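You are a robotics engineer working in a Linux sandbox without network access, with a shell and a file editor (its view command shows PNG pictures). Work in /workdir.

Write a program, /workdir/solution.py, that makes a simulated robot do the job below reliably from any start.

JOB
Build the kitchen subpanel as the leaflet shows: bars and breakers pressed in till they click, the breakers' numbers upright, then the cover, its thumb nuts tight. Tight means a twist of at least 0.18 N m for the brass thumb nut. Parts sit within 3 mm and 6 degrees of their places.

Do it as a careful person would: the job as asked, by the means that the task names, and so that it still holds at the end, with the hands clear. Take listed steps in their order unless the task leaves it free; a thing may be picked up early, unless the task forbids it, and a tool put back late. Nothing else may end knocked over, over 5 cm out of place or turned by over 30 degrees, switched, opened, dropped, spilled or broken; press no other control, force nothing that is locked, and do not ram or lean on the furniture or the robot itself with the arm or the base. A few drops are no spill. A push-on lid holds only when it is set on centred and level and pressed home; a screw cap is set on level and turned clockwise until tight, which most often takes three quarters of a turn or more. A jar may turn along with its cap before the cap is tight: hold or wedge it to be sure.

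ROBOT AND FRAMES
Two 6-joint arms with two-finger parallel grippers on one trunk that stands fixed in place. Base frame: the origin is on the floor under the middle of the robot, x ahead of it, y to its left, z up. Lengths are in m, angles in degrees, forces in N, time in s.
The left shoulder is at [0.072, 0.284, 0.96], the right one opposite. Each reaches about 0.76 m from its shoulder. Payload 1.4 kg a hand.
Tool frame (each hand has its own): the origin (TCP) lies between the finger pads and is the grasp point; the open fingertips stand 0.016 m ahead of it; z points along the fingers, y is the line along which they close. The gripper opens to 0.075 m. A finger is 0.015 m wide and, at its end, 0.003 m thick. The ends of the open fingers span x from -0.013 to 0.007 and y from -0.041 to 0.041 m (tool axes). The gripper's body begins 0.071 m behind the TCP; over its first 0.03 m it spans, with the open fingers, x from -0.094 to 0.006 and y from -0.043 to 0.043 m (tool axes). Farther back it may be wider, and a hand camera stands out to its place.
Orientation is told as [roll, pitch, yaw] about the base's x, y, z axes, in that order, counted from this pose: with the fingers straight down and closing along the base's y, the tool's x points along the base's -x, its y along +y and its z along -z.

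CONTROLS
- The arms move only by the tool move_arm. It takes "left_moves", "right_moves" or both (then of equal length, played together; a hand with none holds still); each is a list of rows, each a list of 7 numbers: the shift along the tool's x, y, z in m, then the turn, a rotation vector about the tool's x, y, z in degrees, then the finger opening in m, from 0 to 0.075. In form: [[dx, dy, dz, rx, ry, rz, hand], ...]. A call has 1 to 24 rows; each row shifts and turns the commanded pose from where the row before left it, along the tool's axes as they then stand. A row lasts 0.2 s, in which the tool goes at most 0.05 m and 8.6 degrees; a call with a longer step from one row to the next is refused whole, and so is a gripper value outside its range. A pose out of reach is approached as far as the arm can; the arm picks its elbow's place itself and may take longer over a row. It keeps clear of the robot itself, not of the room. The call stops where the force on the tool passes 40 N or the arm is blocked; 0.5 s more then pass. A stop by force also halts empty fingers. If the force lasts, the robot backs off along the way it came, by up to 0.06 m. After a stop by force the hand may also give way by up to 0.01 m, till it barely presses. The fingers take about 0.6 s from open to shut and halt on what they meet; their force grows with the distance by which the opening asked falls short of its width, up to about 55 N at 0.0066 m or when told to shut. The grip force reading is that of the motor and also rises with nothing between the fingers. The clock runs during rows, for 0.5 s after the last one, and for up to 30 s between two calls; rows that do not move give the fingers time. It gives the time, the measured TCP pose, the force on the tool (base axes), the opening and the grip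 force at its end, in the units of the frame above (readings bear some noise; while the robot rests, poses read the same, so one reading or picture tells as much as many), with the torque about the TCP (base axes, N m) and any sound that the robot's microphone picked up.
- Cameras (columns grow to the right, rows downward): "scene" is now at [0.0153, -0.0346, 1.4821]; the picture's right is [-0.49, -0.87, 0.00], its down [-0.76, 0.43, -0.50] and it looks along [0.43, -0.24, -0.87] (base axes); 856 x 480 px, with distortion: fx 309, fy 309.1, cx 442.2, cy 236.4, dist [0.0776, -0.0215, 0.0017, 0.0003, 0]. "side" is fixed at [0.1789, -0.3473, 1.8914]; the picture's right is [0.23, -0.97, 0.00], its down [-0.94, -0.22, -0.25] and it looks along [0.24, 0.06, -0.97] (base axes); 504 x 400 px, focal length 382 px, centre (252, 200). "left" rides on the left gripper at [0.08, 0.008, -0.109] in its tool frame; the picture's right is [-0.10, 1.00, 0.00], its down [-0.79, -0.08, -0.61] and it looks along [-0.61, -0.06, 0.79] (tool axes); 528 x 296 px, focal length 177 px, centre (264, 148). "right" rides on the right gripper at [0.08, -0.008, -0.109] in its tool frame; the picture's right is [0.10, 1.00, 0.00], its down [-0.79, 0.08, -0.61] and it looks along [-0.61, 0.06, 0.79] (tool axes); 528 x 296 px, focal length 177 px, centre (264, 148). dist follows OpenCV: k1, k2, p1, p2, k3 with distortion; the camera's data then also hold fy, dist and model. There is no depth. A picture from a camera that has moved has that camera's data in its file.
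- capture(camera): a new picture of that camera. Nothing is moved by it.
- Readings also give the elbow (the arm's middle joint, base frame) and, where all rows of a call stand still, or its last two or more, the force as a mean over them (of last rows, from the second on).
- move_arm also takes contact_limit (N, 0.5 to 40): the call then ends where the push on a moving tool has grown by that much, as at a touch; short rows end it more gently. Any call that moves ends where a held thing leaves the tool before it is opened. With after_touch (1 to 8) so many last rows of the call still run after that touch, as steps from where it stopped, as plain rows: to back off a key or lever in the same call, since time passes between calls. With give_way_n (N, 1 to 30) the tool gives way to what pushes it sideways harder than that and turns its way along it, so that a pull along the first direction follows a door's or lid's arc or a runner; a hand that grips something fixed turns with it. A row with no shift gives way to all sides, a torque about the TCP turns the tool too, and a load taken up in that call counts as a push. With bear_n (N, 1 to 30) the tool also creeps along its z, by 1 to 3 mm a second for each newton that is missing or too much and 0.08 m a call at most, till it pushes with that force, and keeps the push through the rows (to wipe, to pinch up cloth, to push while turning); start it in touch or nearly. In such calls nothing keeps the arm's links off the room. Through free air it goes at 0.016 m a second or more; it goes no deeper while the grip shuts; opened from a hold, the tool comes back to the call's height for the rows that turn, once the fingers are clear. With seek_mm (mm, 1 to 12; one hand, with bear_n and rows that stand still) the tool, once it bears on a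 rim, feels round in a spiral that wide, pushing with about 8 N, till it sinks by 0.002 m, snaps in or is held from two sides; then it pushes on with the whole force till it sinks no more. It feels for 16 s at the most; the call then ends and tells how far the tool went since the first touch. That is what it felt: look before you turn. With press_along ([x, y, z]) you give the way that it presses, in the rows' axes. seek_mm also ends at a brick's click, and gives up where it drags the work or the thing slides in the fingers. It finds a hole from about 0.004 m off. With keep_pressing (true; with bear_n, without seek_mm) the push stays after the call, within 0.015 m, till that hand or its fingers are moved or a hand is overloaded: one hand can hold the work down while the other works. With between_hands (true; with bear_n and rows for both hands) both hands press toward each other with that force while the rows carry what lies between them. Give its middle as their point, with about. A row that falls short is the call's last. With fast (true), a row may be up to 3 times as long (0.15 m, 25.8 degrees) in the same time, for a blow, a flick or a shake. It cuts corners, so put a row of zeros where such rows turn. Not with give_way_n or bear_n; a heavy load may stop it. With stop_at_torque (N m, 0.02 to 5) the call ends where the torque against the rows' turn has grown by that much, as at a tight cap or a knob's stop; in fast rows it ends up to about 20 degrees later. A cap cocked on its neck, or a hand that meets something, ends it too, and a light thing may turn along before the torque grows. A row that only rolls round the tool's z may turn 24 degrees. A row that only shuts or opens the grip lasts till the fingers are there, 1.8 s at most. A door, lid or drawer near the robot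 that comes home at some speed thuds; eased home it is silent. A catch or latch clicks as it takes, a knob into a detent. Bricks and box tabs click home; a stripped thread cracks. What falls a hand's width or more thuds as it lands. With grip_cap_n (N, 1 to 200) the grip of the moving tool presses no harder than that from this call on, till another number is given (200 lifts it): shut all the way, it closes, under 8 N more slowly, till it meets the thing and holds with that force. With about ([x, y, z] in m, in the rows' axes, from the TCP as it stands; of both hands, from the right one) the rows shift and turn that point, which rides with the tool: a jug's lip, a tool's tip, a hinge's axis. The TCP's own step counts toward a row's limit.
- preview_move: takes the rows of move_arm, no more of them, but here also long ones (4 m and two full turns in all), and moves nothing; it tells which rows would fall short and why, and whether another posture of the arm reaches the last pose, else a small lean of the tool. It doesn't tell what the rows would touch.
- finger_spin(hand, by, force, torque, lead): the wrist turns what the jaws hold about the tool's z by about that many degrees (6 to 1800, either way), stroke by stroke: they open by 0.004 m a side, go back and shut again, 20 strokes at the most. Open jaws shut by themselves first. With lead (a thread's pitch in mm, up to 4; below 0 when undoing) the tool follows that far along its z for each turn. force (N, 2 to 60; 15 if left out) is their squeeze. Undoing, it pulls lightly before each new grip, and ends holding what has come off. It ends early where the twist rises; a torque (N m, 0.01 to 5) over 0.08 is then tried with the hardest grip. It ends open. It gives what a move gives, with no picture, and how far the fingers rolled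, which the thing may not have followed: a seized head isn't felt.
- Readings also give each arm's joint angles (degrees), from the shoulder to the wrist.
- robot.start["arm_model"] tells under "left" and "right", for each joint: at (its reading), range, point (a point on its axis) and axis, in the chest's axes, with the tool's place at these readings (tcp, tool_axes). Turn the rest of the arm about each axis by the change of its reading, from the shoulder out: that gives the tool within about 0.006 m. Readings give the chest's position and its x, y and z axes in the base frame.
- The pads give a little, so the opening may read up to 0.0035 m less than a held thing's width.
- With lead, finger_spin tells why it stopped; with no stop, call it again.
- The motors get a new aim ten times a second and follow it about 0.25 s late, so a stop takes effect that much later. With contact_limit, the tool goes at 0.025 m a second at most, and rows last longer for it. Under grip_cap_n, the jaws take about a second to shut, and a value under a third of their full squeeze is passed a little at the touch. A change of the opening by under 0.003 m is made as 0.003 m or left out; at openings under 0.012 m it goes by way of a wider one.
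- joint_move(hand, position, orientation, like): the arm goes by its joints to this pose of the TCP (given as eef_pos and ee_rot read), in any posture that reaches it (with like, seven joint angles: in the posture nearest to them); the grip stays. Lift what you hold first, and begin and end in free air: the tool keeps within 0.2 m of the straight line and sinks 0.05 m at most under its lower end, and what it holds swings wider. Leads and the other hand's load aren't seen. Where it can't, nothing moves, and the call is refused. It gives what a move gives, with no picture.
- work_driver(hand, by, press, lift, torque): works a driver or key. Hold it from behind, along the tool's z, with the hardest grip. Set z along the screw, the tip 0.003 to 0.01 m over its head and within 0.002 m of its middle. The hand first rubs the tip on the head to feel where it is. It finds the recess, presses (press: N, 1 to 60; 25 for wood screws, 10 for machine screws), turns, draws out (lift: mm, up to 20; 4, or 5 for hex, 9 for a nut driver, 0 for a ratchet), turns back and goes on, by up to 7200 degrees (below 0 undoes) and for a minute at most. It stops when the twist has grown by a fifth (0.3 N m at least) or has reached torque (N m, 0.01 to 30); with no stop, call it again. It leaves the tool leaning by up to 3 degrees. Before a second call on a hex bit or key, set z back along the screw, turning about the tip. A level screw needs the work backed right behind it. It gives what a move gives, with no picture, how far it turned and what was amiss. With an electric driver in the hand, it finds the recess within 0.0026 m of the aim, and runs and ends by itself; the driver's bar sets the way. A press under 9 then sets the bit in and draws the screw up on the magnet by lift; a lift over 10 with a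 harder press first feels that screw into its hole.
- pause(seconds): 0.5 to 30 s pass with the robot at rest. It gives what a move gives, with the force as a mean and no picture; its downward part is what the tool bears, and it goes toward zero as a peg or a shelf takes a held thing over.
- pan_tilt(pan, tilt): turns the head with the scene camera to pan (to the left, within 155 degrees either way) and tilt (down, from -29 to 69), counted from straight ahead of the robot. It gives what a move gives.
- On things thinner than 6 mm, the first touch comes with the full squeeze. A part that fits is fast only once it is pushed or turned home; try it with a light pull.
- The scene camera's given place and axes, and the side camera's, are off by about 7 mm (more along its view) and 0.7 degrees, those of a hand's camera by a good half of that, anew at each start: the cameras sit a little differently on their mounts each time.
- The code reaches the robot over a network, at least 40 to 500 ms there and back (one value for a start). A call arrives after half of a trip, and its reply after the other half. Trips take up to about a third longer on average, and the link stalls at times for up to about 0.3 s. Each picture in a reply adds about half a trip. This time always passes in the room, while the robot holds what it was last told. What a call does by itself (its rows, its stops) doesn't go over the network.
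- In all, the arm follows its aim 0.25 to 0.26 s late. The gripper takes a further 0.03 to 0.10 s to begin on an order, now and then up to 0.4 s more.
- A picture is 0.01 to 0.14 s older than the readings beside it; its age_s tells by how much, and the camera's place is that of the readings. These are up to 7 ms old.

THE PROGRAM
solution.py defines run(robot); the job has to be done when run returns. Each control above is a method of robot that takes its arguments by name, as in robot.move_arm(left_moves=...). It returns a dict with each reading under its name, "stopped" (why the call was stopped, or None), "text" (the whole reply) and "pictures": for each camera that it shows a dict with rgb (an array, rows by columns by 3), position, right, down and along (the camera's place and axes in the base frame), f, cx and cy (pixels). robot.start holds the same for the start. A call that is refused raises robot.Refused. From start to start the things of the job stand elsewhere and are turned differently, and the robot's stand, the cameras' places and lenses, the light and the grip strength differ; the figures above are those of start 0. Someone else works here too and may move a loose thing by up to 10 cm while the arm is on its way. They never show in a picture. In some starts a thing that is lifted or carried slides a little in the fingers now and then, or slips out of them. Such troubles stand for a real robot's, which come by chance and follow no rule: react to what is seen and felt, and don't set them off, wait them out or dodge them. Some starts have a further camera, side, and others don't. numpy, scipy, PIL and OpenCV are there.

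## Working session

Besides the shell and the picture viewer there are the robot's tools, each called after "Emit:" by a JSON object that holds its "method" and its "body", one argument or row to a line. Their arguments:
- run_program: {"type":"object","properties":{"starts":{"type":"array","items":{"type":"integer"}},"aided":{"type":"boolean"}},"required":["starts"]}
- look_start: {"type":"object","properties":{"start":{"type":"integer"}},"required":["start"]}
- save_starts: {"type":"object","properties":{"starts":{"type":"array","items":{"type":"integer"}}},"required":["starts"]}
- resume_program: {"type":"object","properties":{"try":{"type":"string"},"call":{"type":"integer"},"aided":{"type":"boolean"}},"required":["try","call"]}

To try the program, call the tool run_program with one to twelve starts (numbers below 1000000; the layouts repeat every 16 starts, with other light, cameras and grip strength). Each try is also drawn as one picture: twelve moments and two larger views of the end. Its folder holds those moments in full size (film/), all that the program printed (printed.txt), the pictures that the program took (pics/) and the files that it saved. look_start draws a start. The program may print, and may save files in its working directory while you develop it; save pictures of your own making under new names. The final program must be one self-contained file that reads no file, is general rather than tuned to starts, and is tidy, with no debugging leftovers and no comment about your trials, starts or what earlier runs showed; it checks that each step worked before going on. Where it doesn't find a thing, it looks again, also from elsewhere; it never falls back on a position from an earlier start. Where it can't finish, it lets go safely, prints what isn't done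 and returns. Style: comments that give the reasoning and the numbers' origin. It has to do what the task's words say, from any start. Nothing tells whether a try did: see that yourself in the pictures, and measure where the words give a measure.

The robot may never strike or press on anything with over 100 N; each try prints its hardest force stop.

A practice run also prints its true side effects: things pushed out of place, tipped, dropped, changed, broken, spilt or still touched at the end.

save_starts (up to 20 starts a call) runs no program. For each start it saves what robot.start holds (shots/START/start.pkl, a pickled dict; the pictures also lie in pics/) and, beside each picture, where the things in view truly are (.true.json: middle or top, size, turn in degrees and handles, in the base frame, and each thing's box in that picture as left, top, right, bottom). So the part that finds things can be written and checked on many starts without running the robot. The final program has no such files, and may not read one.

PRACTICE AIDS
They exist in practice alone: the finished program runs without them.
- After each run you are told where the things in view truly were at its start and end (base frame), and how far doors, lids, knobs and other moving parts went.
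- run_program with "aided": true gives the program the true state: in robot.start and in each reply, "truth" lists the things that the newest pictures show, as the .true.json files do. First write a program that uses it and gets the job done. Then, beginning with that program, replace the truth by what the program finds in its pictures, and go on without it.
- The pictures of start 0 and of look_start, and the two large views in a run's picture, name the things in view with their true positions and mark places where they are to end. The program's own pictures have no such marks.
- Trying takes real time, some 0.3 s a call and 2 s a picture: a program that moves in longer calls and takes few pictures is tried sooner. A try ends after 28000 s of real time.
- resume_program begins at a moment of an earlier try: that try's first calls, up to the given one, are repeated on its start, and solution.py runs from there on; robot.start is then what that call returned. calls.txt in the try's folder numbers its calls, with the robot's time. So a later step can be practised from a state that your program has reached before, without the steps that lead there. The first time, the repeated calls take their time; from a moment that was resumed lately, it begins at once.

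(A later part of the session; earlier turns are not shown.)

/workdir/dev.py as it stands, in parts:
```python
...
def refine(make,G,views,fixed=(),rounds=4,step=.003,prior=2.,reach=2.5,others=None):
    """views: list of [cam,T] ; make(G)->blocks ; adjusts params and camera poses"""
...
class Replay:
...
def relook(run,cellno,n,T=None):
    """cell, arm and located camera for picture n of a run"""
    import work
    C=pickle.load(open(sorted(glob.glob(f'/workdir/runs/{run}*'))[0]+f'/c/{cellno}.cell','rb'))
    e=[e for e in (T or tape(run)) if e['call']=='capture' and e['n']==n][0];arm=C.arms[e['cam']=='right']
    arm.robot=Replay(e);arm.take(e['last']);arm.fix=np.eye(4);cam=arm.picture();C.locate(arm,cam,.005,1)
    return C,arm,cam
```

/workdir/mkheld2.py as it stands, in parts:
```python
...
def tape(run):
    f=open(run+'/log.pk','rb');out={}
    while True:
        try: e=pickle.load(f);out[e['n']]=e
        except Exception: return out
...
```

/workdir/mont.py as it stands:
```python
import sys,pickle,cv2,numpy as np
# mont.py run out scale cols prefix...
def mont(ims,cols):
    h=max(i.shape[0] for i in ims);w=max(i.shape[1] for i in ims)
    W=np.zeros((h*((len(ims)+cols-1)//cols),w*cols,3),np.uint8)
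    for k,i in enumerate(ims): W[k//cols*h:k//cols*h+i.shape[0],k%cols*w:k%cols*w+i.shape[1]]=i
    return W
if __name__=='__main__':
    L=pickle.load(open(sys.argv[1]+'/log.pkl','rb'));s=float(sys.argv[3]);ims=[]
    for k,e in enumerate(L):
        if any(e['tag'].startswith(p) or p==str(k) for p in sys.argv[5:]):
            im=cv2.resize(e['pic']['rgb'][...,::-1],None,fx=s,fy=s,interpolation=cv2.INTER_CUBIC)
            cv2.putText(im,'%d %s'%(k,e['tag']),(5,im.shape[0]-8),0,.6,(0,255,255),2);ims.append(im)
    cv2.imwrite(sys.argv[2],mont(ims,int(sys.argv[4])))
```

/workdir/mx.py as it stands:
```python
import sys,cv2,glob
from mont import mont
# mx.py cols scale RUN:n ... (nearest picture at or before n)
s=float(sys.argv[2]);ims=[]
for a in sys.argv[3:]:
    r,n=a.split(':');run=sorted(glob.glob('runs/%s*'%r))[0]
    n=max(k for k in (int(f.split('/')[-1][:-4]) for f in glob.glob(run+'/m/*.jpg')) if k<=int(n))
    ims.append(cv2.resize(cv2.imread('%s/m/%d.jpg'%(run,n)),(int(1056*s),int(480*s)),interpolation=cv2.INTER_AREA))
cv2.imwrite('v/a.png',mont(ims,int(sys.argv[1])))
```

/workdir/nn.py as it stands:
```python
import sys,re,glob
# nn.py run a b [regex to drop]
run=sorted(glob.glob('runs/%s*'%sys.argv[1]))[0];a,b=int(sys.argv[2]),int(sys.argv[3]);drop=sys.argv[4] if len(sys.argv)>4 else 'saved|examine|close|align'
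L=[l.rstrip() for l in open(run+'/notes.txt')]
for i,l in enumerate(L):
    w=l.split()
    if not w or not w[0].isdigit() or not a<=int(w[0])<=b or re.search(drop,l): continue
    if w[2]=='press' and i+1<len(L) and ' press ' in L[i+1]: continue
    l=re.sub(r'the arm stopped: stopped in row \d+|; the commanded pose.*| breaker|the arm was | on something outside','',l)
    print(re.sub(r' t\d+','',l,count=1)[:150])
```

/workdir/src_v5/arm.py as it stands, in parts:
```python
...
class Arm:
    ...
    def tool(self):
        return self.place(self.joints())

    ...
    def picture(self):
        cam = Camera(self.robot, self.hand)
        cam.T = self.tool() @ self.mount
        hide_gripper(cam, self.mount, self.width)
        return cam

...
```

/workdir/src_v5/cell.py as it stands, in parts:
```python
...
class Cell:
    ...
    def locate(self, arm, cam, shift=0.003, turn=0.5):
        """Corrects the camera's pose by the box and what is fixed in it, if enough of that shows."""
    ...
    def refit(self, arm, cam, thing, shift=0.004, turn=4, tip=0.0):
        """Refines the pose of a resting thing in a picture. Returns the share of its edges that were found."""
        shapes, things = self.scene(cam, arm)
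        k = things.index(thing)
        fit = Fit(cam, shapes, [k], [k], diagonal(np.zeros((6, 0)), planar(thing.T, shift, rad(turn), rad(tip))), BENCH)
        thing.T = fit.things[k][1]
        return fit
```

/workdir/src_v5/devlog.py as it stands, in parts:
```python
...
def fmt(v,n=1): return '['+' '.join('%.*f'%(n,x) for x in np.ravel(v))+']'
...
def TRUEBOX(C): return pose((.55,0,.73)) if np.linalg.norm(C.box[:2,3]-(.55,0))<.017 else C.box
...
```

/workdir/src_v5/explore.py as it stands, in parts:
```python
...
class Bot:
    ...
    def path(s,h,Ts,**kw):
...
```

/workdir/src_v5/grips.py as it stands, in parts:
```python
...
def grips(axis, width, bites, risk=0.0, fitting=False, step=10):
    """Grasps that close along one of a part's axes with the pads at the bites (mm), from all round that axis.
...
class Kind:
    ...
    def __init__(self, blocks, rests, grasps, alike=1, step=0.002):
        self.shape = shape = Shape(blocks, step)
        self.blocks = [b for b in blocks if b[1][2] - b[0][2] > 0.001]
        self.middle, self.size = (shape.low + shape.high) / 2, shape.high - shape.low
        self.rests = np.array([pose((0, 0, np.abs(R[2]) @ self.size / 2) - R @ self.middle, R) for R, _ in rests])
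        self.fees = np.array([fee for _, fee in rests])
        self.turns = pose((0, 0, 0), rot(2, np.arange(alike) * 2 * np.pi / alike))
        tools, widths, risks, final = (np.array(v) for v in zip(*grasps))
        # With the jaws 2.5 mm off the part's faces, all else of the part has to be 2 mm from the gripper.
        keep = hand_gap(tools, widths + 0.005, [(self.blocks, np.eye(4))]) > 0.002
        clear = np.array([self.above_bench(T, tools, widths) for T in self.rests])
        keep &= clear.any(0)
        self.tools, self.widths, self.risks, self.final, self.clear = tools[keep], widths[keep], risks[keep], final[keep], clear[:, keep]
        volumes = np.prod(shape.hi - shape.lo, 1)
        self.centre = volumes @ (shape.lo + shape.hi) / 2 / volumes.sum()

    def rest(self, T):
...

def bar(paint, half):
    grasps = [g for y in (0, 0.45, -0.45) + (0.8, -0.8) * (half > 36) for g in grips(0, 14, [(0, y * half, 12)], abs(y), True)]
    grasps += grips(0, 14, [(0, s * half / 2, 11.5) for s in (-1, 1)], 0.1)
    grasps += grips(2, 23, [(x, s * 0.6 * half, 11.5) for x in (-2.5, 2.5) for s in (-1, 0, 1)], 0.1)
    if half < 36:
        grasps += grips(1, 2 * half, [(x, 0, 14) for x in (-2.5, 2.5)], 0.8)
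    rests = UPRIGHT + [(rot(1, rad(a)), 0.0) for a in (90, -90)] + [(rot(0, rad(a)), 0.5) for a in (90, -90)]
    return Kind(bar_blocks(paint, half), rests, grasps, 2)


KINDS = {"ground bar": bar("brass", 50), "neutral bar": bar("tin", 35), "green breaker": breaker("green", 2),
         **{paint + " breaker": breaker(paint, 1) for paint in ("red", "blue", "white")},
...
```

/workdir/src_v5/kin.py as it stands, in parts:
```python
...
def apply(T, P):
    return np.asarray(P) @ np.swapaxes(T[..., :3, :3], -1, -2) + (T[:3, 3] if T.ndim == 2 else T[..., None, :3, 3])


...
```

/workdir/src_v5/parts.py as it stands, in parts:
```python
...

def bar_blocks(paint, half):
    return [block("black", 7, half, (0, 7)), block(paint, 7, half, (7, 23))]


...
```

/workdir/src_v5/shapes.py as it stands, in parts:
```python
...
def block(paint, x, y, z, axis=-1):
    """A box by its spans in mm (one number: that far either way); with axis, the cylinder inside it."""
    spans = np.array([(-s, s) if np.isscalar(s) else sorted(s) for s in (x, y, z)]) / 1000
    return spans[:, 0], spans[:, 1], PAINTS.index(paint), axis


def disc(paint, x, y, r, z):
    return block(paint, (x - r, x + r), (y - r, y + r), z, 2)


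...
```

```bash
cd /workdir; python ev.py 038_start22 | cut -c1-1900; python ev.py 038_start23 | cut -c1-2000; python nn.py 038_start21 72 142 'saved|examine|close|align|next' | cut -c1-120
```

```text
038_start22 34:dragx2 48:GRUrx10/10U d 64:drag 76:GRSrz50/40Elx30/60U d 93:GRElx30/60U dx2 sx2 148:!stopped in row 5 (left hand): th d 162:GRElx0/0Elx30/60U 171:strayedx3 203:GRSlz61/20Elx30/60U 213:strayedx4 262:GRSlz49/30Elx30/60U 272:strayed 272:GRSlz21/10Slz30/60Elx30/60U 296:strayedx2 313:NOMOVE 328:strayedx2 345:GRSlx86/20Ulx50/51U 356:strayedx2 371:NOMOVE 386:strayed 386:GRElx62/60U 397:strayedx4 446:GRElx62/60U 456:strayed 456:NOMOVE 471:strayed 471:FAILED 471:NEUlx10/10U d P16* 505:NESlz30/60Elx50/40U d 523:NEElx50/40U d P15* 561:GRUry50/50U d P22* 600:REUry0/0Uly30/30U 604:replan 604:REUry0/0Uly20/20U d 620:REUly20/20U s d P19* 658:RESrx30/60Ury40/40U 662:replan 662:RESrx30/60Ury40/40U s d 680:REUry40/40U s d P17* 732:dragx3 758:RESrx50/40Ury40/40U d 778:REUry40/40U s d P21* 827:BLUry60/60U dx2 P28* 894:BLSrz50/40Ery50/40U d 913:BLEry50/40U d P24 967:blocked 968:NOTFAST 976:strayed 976:BLUrx55/60Ury40/40U d 992:BLUry30/30U d P24* 1046:dragx3 1073:BLSrz50/40Ely30/60U d 1095:BLEly30/60U 1101:replan 1101:BLEry40/50Ury30/30U d 1121:BLUry30/30U 1124:replan 1124:BLUry30/30U d sx2 d P22* 1179:WHSrz50/40Ely40/50U 1188:!no clear way for arm d 1200:WHSrz50/40Ely30/60U 1203:replan 1203:WHSrz10/10Srx50/40Uly40/40U d 1220:WHSrx50/40Uly40/40U s d 1237:WHUly40/40U dx2 s d 1324:!breaker doesn't find its pla s d 1336:WHUly30/30U dx3 1400:!breaker doesn't find its pla d 1411:WHUly40/40U s d P25 1468:blocked 1469:NOTFAST 1475:strayed 1475:WHUlx49/50Uly60/60U 1478:replan 1478:WHUlx32/30Uly60/60U s d 1501:WHUly60/60U 1504:replan 1504:WHUly10/10Ury60/60U d 1521:WHUry60/60U 1525:replan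 1525:WHUly60/60U d s P25 1578:blocked 1579:NOTFAST 1585:strayed 1585:WHUlx21/10Uly60/60U d 1603:WHUly60/60U 1606:replan 1606:WHUly10/10Ury60/60U d 1623:WHUry60/60U 1627:replan 1627:WHUly60/60U s d P25 1686:blocked 1687:WHSrz50/40Ery50/40U d 1706:WHEry50/40U d P14* 1751:end 

038_start23 42:drag 54:GRSlz70/20Elx60/34U d 75:GRElx60/36U dx2 P15 127:blocked 128:NESly50/40Ulx0/0U 137:strayed 137:NEUlx34/0U 147:!fingers missed 149:NEUlx35/0U 158:strayed 158:dragx7 240:NESrz50/40Erx50/40Ulx20/20U d 257:NEErx50/40Ulx20/20U 266:strayedx2 283:NOMOVE 300:strayedx2 300:NEErx50/40Ulx20/20U 309:strayedx4 360:NOMOVE 377:strayedx6 411:NOMOVE 428:strayedx4 462:FAILED 462:NEErx50/40Ulx20/20U 471:strayedx2 471:NOMOVE 488:strayedx6 522:NOMOVE 539:strayedx6 573:NOMOVE 590:strayedx6 624:FAILED 624:GRUry30/30Uly30/30U 627:replan 627:GRUly60/60U 632:replan 632:GRUry30/30Uly30/30U 637:replan 637:GRUly60/60U d P22* 682:REUry0/0Uly20/20U 686:replan 686:REUry0/0Uly20/20U d 704:REUly20/20U d P19* 746:REUry10/10Uly30/30U 750:replan 750:REUry60/60U d P18* 799:dragx2 813:RESrz10/10Srx50/40Uly40/40U d 830:RESrx50/40Uly40/40U 833:replan 833:RESrx50/40Uly40/40U d 849:REUly40/40U d s dx2 P22* 942:BLSrx30/60Uly30/30U 946:replan 946:BLSrx30/60Uly20/20U d 966:BLUly30/30U 970:replan 970:BLSrz50/40Ely40/50U 974:replan 974:BLSrz50/40Ely40/50U d 991:BLEly40/50U d P15* 1033:BLSrz50/50Srx50/40Uly40/40U d 1052:BLSrx50/40Uly40/40U 1062:!stopped in row 7 (right hand): t 1064:BLSrx40/50Uly40/40U d 1084:BLUly40/40U s d P20 1135:blocked 1136:NOTFAST 1144:strayedx3 1144:drag 1155:BLSlz10/10Slx50/40Uly40/40U d 1175:BLSlx50/40Uly40/40U d 1197:BLUly40/40U d 1239:!stopped in row 1 (left hand): th d 1249:BLUly50/50U d 1280:!stopped in row 2 (left hand): th d 1292:BLUly60/60U 1306:!stopped in row 3 (left hand): th d 1318:BLUly30/30U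 1335:!stopped in row 2 (left hand): th s d 1345:BLUly60/60U 1373:!stopped in row 5 (left hand): th d 1384:BLUly30/30U 1405:!stopped in row 2 (left hand): th s d 1420:BLUly60/60U d 1456:!stopped in row 2 (left hand): th 1457:!stopped in row 1 (left hand): th 1459:NOMOVE 1475:strayedx8 1509:BLUlx32/40Uly30/30U d 1529:BLUly44/15Ery50/40Uly40/40U 1539:strayedx7 1589:BLUlx10/10Uly40/40U d 1609:BLUly40/40U 1621:!fingers missed 1623:BLUly60/60U 1634:!fingers missed 1636:B

72 plan neutral bar U[391 98]-lx10/10-U
79 gripped [0.8 -0.3 0.4 -0.1 0.3 -0.3] w 13.2 of 14.0, open 34 [0 3 20]
80 carry to 0 0.0
82 watch [5.5 -5.8 24.2 -4.2 -2.1 -1.0] held 0.66 [-3.9 -0.3 -1.9 -0.4 2.7 -0.4]  1743 0.61 T[-0.1 -4.1 -8.6]
87 watch [0.8 -0.4 2.9 -2.4 -0.3 0.5] held 0.69 [-3.8 -0.3 -1.9 -0.5 2.4 -0.4]  1610 0.60 T[0.1 -3.3 -8.5]
92 watch [1.0 -0.4 2.9 -2.4 -0.3 0.2] held 0.69 [-3.8 -0.3 -1.9 -0.5 2.3 -0.4]  1614 0.60 T[0.8 -3.3 -8.5]
97 watch [1.1 -0.4 3.1 -2.4 -0.3 0.2] held 0.70 [-3.8 -0.3 -1.9 -0.5 2.4 -0.3]  1615 0.60 T[0.7 -3.4 -8.6]
101 down [5.6 -3.2 12.9 -2.8 -0.8 -0.0] [5.4 -3.4 13.0 -2.6 -0.5 0.0] [5.7 -3.3 15.1 -2.6 -0.6 0.0]
102 watch [5.8 -3.3 15.0 -2.9 -0.6 0.0] held 0.72 [-3.9 -0.3 -1.9 -0.5 2.6 -0.3]  1611 0.61 T[0.3 -3.2 -8.4]
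106 watch [1.7 -3.5 6.6 4.1 -0.4 0.3] held 0.57 [2.3 -0.2 1.2 -0.3 -1.4 -0.2]  1584 0.62 T[0.1 1.1 -12.2]
110 watch [1.7 -0.5 2.6 -2.3 1.7 -0.1] held 0.70 [-3.7 -0.2 -1.9 -0.5 1.8 -0.3]  1610 0.58 T[0.7 -3.3 -8.2]
115 watch [1.9 -0.6 2.5 -1.8 0.1 0.2] held 0.72 [-4.0 -0.3 -1.8 -0.4 3.6 -0.3]  1583 0.62 T[-0.1 -3.0 -8.1]
119 down [5.7 -3.0 12.1 -2.1 -0.7 0.3] [5.5 -3.3 11.8 -2.1 -0.5 0.3] [5.8 -3.2 13.8 -2.0 -0.6 0.2]
120 watch [6.4 -3.6 14.6 -2.4 -0.7 0.3] held 0.72 [-4.0 -0.3 -1.8 -0.5 4.1 -0.3]  1571 0.62 T[0.7 -2.9 -8.1]
126 watch [1.9 -3.0 6.1 5.5 -0.7 0.5] held 0.59 [2.0 -0.3 1.1 -0.3 -1.4 -0.3]  1563 0.63 T[0.1 1.0 -11.7]
131 watch [1.8 -0.7 2.7 -2.9 2.3 0.3] held 0.69 [-3.6 -0.3 -1.8 -0.5 2.4 -0.3]  1596 0.60 T[0.5 -3.2 -7.3]
136 watch [1.5 -0.7 2.2 -1.3 1.1 0.8] held 0.71 [-3.7 -0.3 -1.8 -0.4 2.6 -0.4]  1576 0.61 T[0.1 -2.7 -7.8]
140 down [6.0 -3.0 11.9 -1.6 0.2 1.0] [5.9 -3.1 11.9 -1.5 0.2 1.0] [6.2 -3.2 14.0 -1.6 0.1 1.0]
141 watch [6.0 -3.6 14.1 -2.3 0.1 0.9] held 0.69 [-3.8 -0.3 -1.7 -0.5 3.4 -0.4]  1558 0.61 T[0.0 -2.9 -7.6]
142 SETBACK neutral bar the bar doesn't find its pocket
```

```bash
cd /workdir; python mx.py 3 0.5 038_start21:82 038_start21:106 038_start16:152 038_start18:189 038_start19:294 038_start20:253 038_start17:308 038_start19:81 038_start20:86; sleep 400; cat o1 o2 | grep runs
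```

```text
runs/038_start16 20
runs/038_start17 60
runs/038_start18 48
runs/038_start19 34
runs/038_start20 10
runs/038_start21 49
runs/038_start22 34
runs/038_start23 29
```

View /workdir/v/a.png

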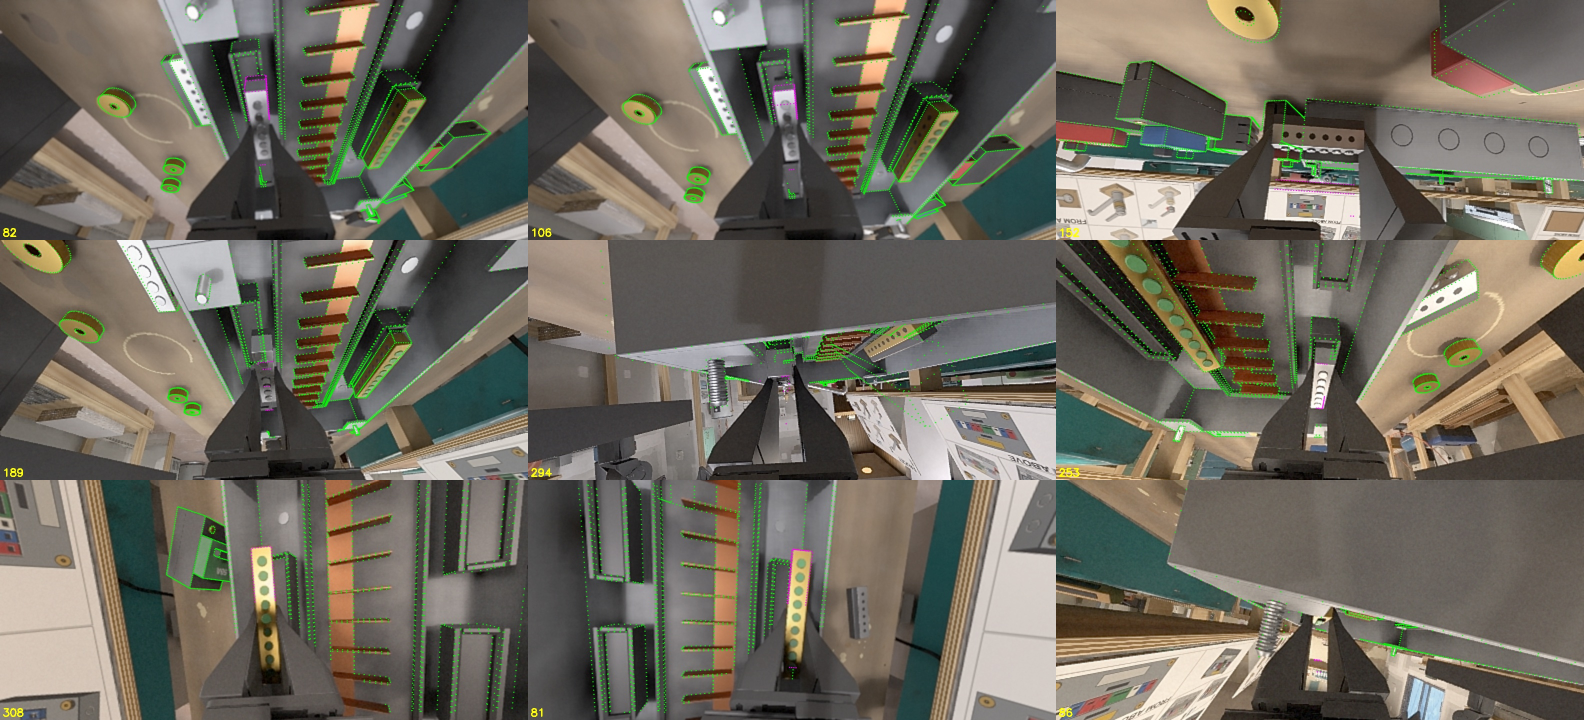

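```bash
cd /workdir; sed -i 's/^def TRUEBOX(C).*/def TRUEBOX(C): return pose((*(C.box[:2,3]\/.05).round()*.05,.73))/' src/devlog.py; cat > heldset.py <<'E'
import sys,os,pickle,glob
os.environ['OPENBLAS_NUM_THREADS']='1'
sys.path[:0]=['/workdir/src','/workdir']
from work import *
import dev
cv2.setNumThreads(1)
def load(blob,e):
    C=pickle.loads(blob);arm=C.arms[e['cam']=='right'];arm.robot=dev.Replay(e);return C,arm,arm.picture()
def truth_in_tool(C,arm,cam,e):
    """true centre in the tool frame, whether the box was located"""
    ok=C.locate(arm,cam) is not None;t=C.held;tool=arm.tool();m=apply(tool@inv(C.anchor),t.kind.middle)
    c=[apply(C.box@inv(TRUEBOX(C)),x['centre']) for x in e['truth'] if t.name.split()[0] in x['name'] and 'centre' in x]
    return (apply(inv(tool),min(c,key=lambda c:np.linalg.norm(c-m))) if c else None),ok
if __name__=='__main__':
    out=[]
    for f in sorted(glob.glob('data/held_*.pk')):
        for pics in pickle.load(open(f,'rb')):
            G=None;cs=[]
            for blob,e in pics:
                C,arm,cam=load(blob,e);G=C.anchor if G is None else G;C.anchor=G
                c,ok=truth_in_tool(C,arm,cam,e)
                if c is not None: cs.append((e['n'],c-apply(inv(G),C.held.kind.middle),ok,-arm.tool()[2,:3]))
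            if cs:
                out.append((f[-5:-3],C.held.name,G,cs))
                good=[c for c in cs if c[2]] or cs;d=good[0][1]
                if np.hypot(d[0],d[2])>.0055: print(f[-5:-3],cs[0][0],C.held.name[:5],'xyz'[np.abs(G[:3,1]).argmax()],' '.join(fmt(c[1]*1e3,0)+'?'*(not c[2]) for c in cs[:3]),'g0',fmt(-(C.held.T@G)[2,[0,2]],1),'g',fmt(cs[0][3][[0,2]],1),'pad-mid',fmt((apply(inv(G),C.held.kind.middle)-PAD)[[0,2]]*1e3,0))
    pickle.dump(out,open('data/heldtruth.pk','wb'));print(len(out))
E
python heldset.py
```

```text
17 308 groun x [-0 -0 -7] g0 [-0.5 0.8] g [-0.5 0.8] pad-mid [-0 5]
17 331 groun x [-3 -0 -5] [-3 0 -5] [-3 0 -5] g0 [-0.5 0.8] g [-0.5 0.8] pad-mid [-2 6]
17 765 green z [7 -1 2]? g0 [0.8 0.6] g [0.8 0.6] pad-mid [-10 31]
17 1293 red b z [5 1 3]? g0 [0.9 0.4] g [0.9 0.4] pad-mid [28 9]
18 763 red b y [9 -0 2]? g0 [0.6 0.8] g [0.6 0.8] pad-mid [9 24]
18 1463 white x [-9 1 4] g0 [0.9 0.5] g [0.9 0.5] pad-mid [21 11]
18 1508 white y [193 -65 -22] [184 -83 -16] [181 -86 -17] g0 [0.5 0.9] g [0.6 0.8] pad-mid [17 17]
19 81 groun x [6 -0 -7] [6 -0 -6] [5 -1 -6] g0 [-0.5 0.8] g [-0.5 0.8] pad-mid [-4 7]
19 1226 blue  y [3 0 9]? g0 [-0.0 1.0] g [-0.0 1.0] pad-mid [-8 21]
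20 81 groun x [6 2 -1] [4 0 -3] [1 5 -6] g0 [0.8 0.6] g [0.8 0.6] pad-mid [-19 36]
21 82 neutr x [1 -0 11] [1 -0 11] [1 1 11] g0 [0.2 1.0] g [0.2 1.0] pad-mid [0 6]
22 86 groun z [-7 0 6]? g0 [-0.6 0.8] g [-0.6 0.8] pad-mid [-17 23]
22 632 red b y [4 -1 -4] [4 -1 -5] [4 -1 -4] g0 [0.3 0.9] g [0.4 0.9] pad-mid [14 17]
257
```

```bash
cd /workdir; cat > t1.py <<'E'
from heldset import *
from mont import mont
ims=[]
for r,n,c in (('19',81,(215,40,315,200)),('21',82,(205,60,305,220)),('20',253,(215,80,315,240)),('16',152,(205,60,325,200)),('18',189,(215,80,315,240))):
    e=[e for p in pickle.load(open('data/held_%s.pk'%r,'rb')) for b,e in p if e['n']==n][0]
    l,t,rr,b=c;im=cv2.resize(e['pic']['rgb'][t:b,l:rr,::-1],(300,480),interpolation=cv2.INTER_CUBIC);ims.append((255*(im/255.)**.7).astype('uint8'))
cv2.imwrite('v/a.png',mont(ims,5))
E
python t1.py; grep -n examine runs/038_start2[012]/notes.txt | grep bar | awk -F'[][]' '$4>2300' | cut -c1-100 | head -12
```

```text
runs/038_start20/notes.txt:48:145 t272 examine ground bar [0.86] [2639] [0.54] 0 [-0 3 -3 0 -4 1]
runs/038_start22/notes.txt:84:266 t559 examine ground bar [-1.38 -0.47] [2658] [0.33 0.10] 1 [6 -21 
```

View /workdir/v/a.png

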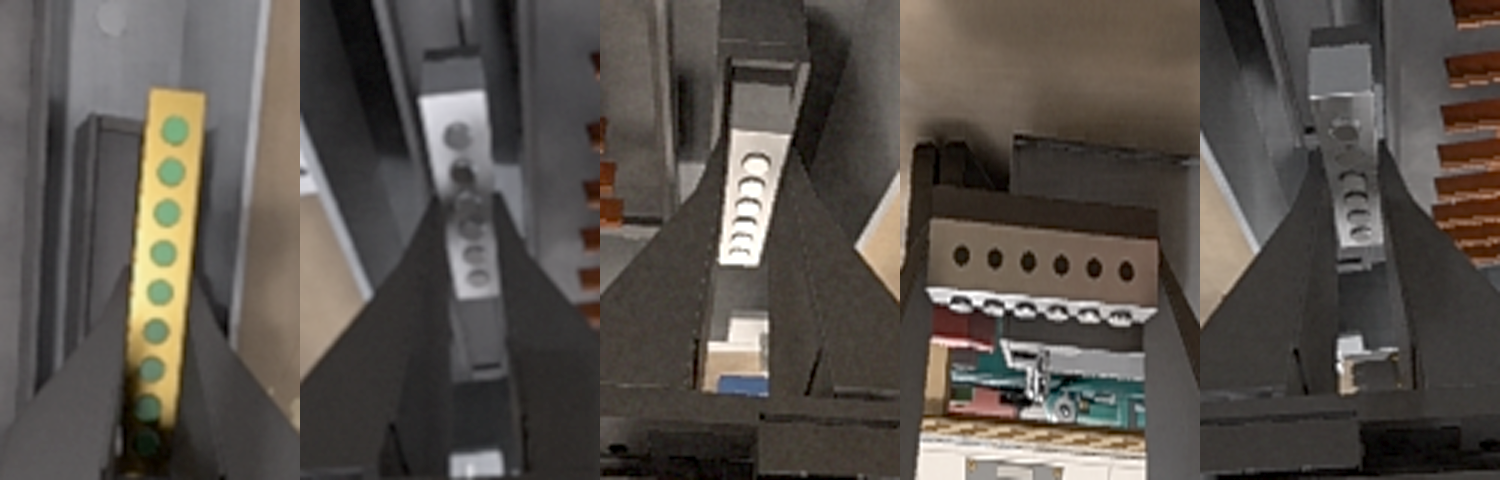

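```bash
cd /workdir; cat > mkheld3.py <<'E'
from heldset import *
out=[]
for f in sorted(glob.glob('data/held_*.pk')):
    for pics in pickle.load(open(f,'rb')):
        G=None;cs=[]
        for blob,e in pics:
            C,arm,cam=load(blob,e)
            if G is None: G=C.anchor;g0=-(C.held.T@G)[2,:3]
            C.anchor=G;c,ok=truth_in_tool(C,arm,cam,e)
            if c is not None and ok and np.linalg.norm(c-apply(inv(G),C.held.kind.middle))<.04: cs.append((blob,e,c))
        if cs: out.append(dict(run=f[-5:-3],name=C.held.name,G=G,g0=g0,c=np.median([c[2] for c in cs[:3]],0),pics=[c[:2] for c in cs[:2]]))
import collections
keep=[];cnt=collections.Counter()
for d in out:
    cnt[d['run'],d['name']]+=1
    if cnt[d['run'],d['name']]<=(9 if 'bar' in d['name'] else 4): keep.append(d)
pickle.dump(keep,open('data/held3.pk','wb'));print(collections.Counter(d['name'] for d in keep))
E
python mkheld3.py
python - <<'E'
import re
s=open('/workdir/src/parts.py').read()
s=s.replace('''def bar_blocks(paint, half):
    return [block("black", 7, half, (0, 7)), block(paint, 7, half, (7, 23))]
''','''def bar_blocks(paint, screw, half):
    """A bar along y, with a screw on top and a hole across every 10 mm."""
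    ys = np.arange(10 - half, half, 10)
    return [block("black", 7, half, (0, 7)), block(paint, 7, half, (7, 23))] + [disc(screw, 0, y, 3.3, (23, 24.3)) for y in ys] + [
        block("hole", 7.1, (y - 2.6, y + 2.6), (11.4, 16.6), 0) for y in ys]
''')
open('/workdir/src/parts.py','w').write(s)
s=open('/workdir/src/grips.py').read()
s=s.replace("self.blocks = [b for b in blocks if b[1][2] - b[0][2] > 0.001]","self.blocks = [b for b in blocks if np.prod(b[1] - b[0]) > 5e-7]  # for collisions: without labels and screws")
s=s.replace("def bar(paint, half):","def bar(paint, screw, half):").replace("bar_blocks(paint, half)","bar_blocks(paint, screw, half)").replace('bar("brass", 50)','bar("brass", "green", 50)').replace('bar("tin", 35)','bar("tin", "tin", 35)')
s=s.replace('''        volumes = np.prod(shape.hi - shape.lo, 1)
        self.centre = volumes @ (shape.lo + shape.hi) / 2 / volumes.sum()
''','''        self.centre = np.average([(lo + hi) / 2 for lo, hi, *_ in self.blocks], 0, [np.prod(hi - lo) for lo, hi, *_ in self.blocks])
''')
open('/workdir/src/grips.py','w').write(s)
E
cat > t2.py <<'E'
from heldset import *
# fit the bars' details to bench pictures with the arm's own pose as a start
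import parts
views={'ground bar':[],'neutral bar':[]}
for run in ('038_start16','038_start20','038_start21','038_start22','038_start19'):
    T=dev.tape(run);L=[l.split() for l in open('runs/%s/notes.txt'%run)];last=0
    for w in L:
        if len(w)>4 and w[2]=='saved': last=int(w[0])
        if len(w)>4 and w[2]=='examine' and w[4]=='bar' and int(w[0])<600:
            C,arm,cam=dev.relook(run,last,int(w[0]),T);name=w[3]+' bar'
            ts=[t for t in C.things if t.name==name and t.T is not None and not t.home]
            if not ts or C.held: continue
            t=min(ts,key=lambda t:np.linalg.norm(t.middle-arm.tool()[:3,3]));f=C.refit(arm,cam,t)
            if f.share.max()>.45 and np.linalg.norm(t.middle-cam.T[:3,3])<.22: views[name].append([cam,t.T])
    del T
pickle.dump(views,open('data/barviews.pk','wb'))
for name,paint,screw,half in(('ground bar','brass','green',50),('neutral bar','tin','tin',35)):
    def make(G):
        ys=np.arange(10-half,half,10)*G['p']/10
        return [block("black",G['w'],G['h'],(0,G['b'])),block(paint,G['w'],G['h'],(G['b'],G['t']))]+[disc(screw,0,y,G['r'],(G['t'],G['t']+G['s'])) for y in ys]+[block('hole',G['w']+.1,(y-G['q'],y+G['q']),(G['z']-G['q'],G['z']+G['q']),0) for y in ys]
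    print(len(views[name]));dev.refine(make,dict(w=7,h=half,b=7,t=23,r=3.3,s=1.5,q=2.6,z=14,p=10),views[name],step=.002,others=True,fixed=('h',))
E
python t2.py
```

```text
Counter({'neutral bar': 24, 'red breaker': 24, 'blue breaker': 20, 'white breaker': 20, 'green breaker': 17, 'ground bar': 12})
5
0.7732033327916096 {'w': 6.83, 'h': 50, 'b': 8.22, 't': 24.05, 'r': 3.42, 's': 3.01, 'q': 2.17, 'z': 16.1, 'p': 10.04}
{'t': 0.18, 's': 0.25, 'z': 0.17}
14
0.8009722376734227 {'w': 6.92, 'h': 35, 'b': 7.54, 't': 23.34, 'r': 3.37, 's': 2.27, 'q': 2.04, 'z': 15.51, 'p': 9.96}
{'t': 0.16, 'z': 0.16}
```

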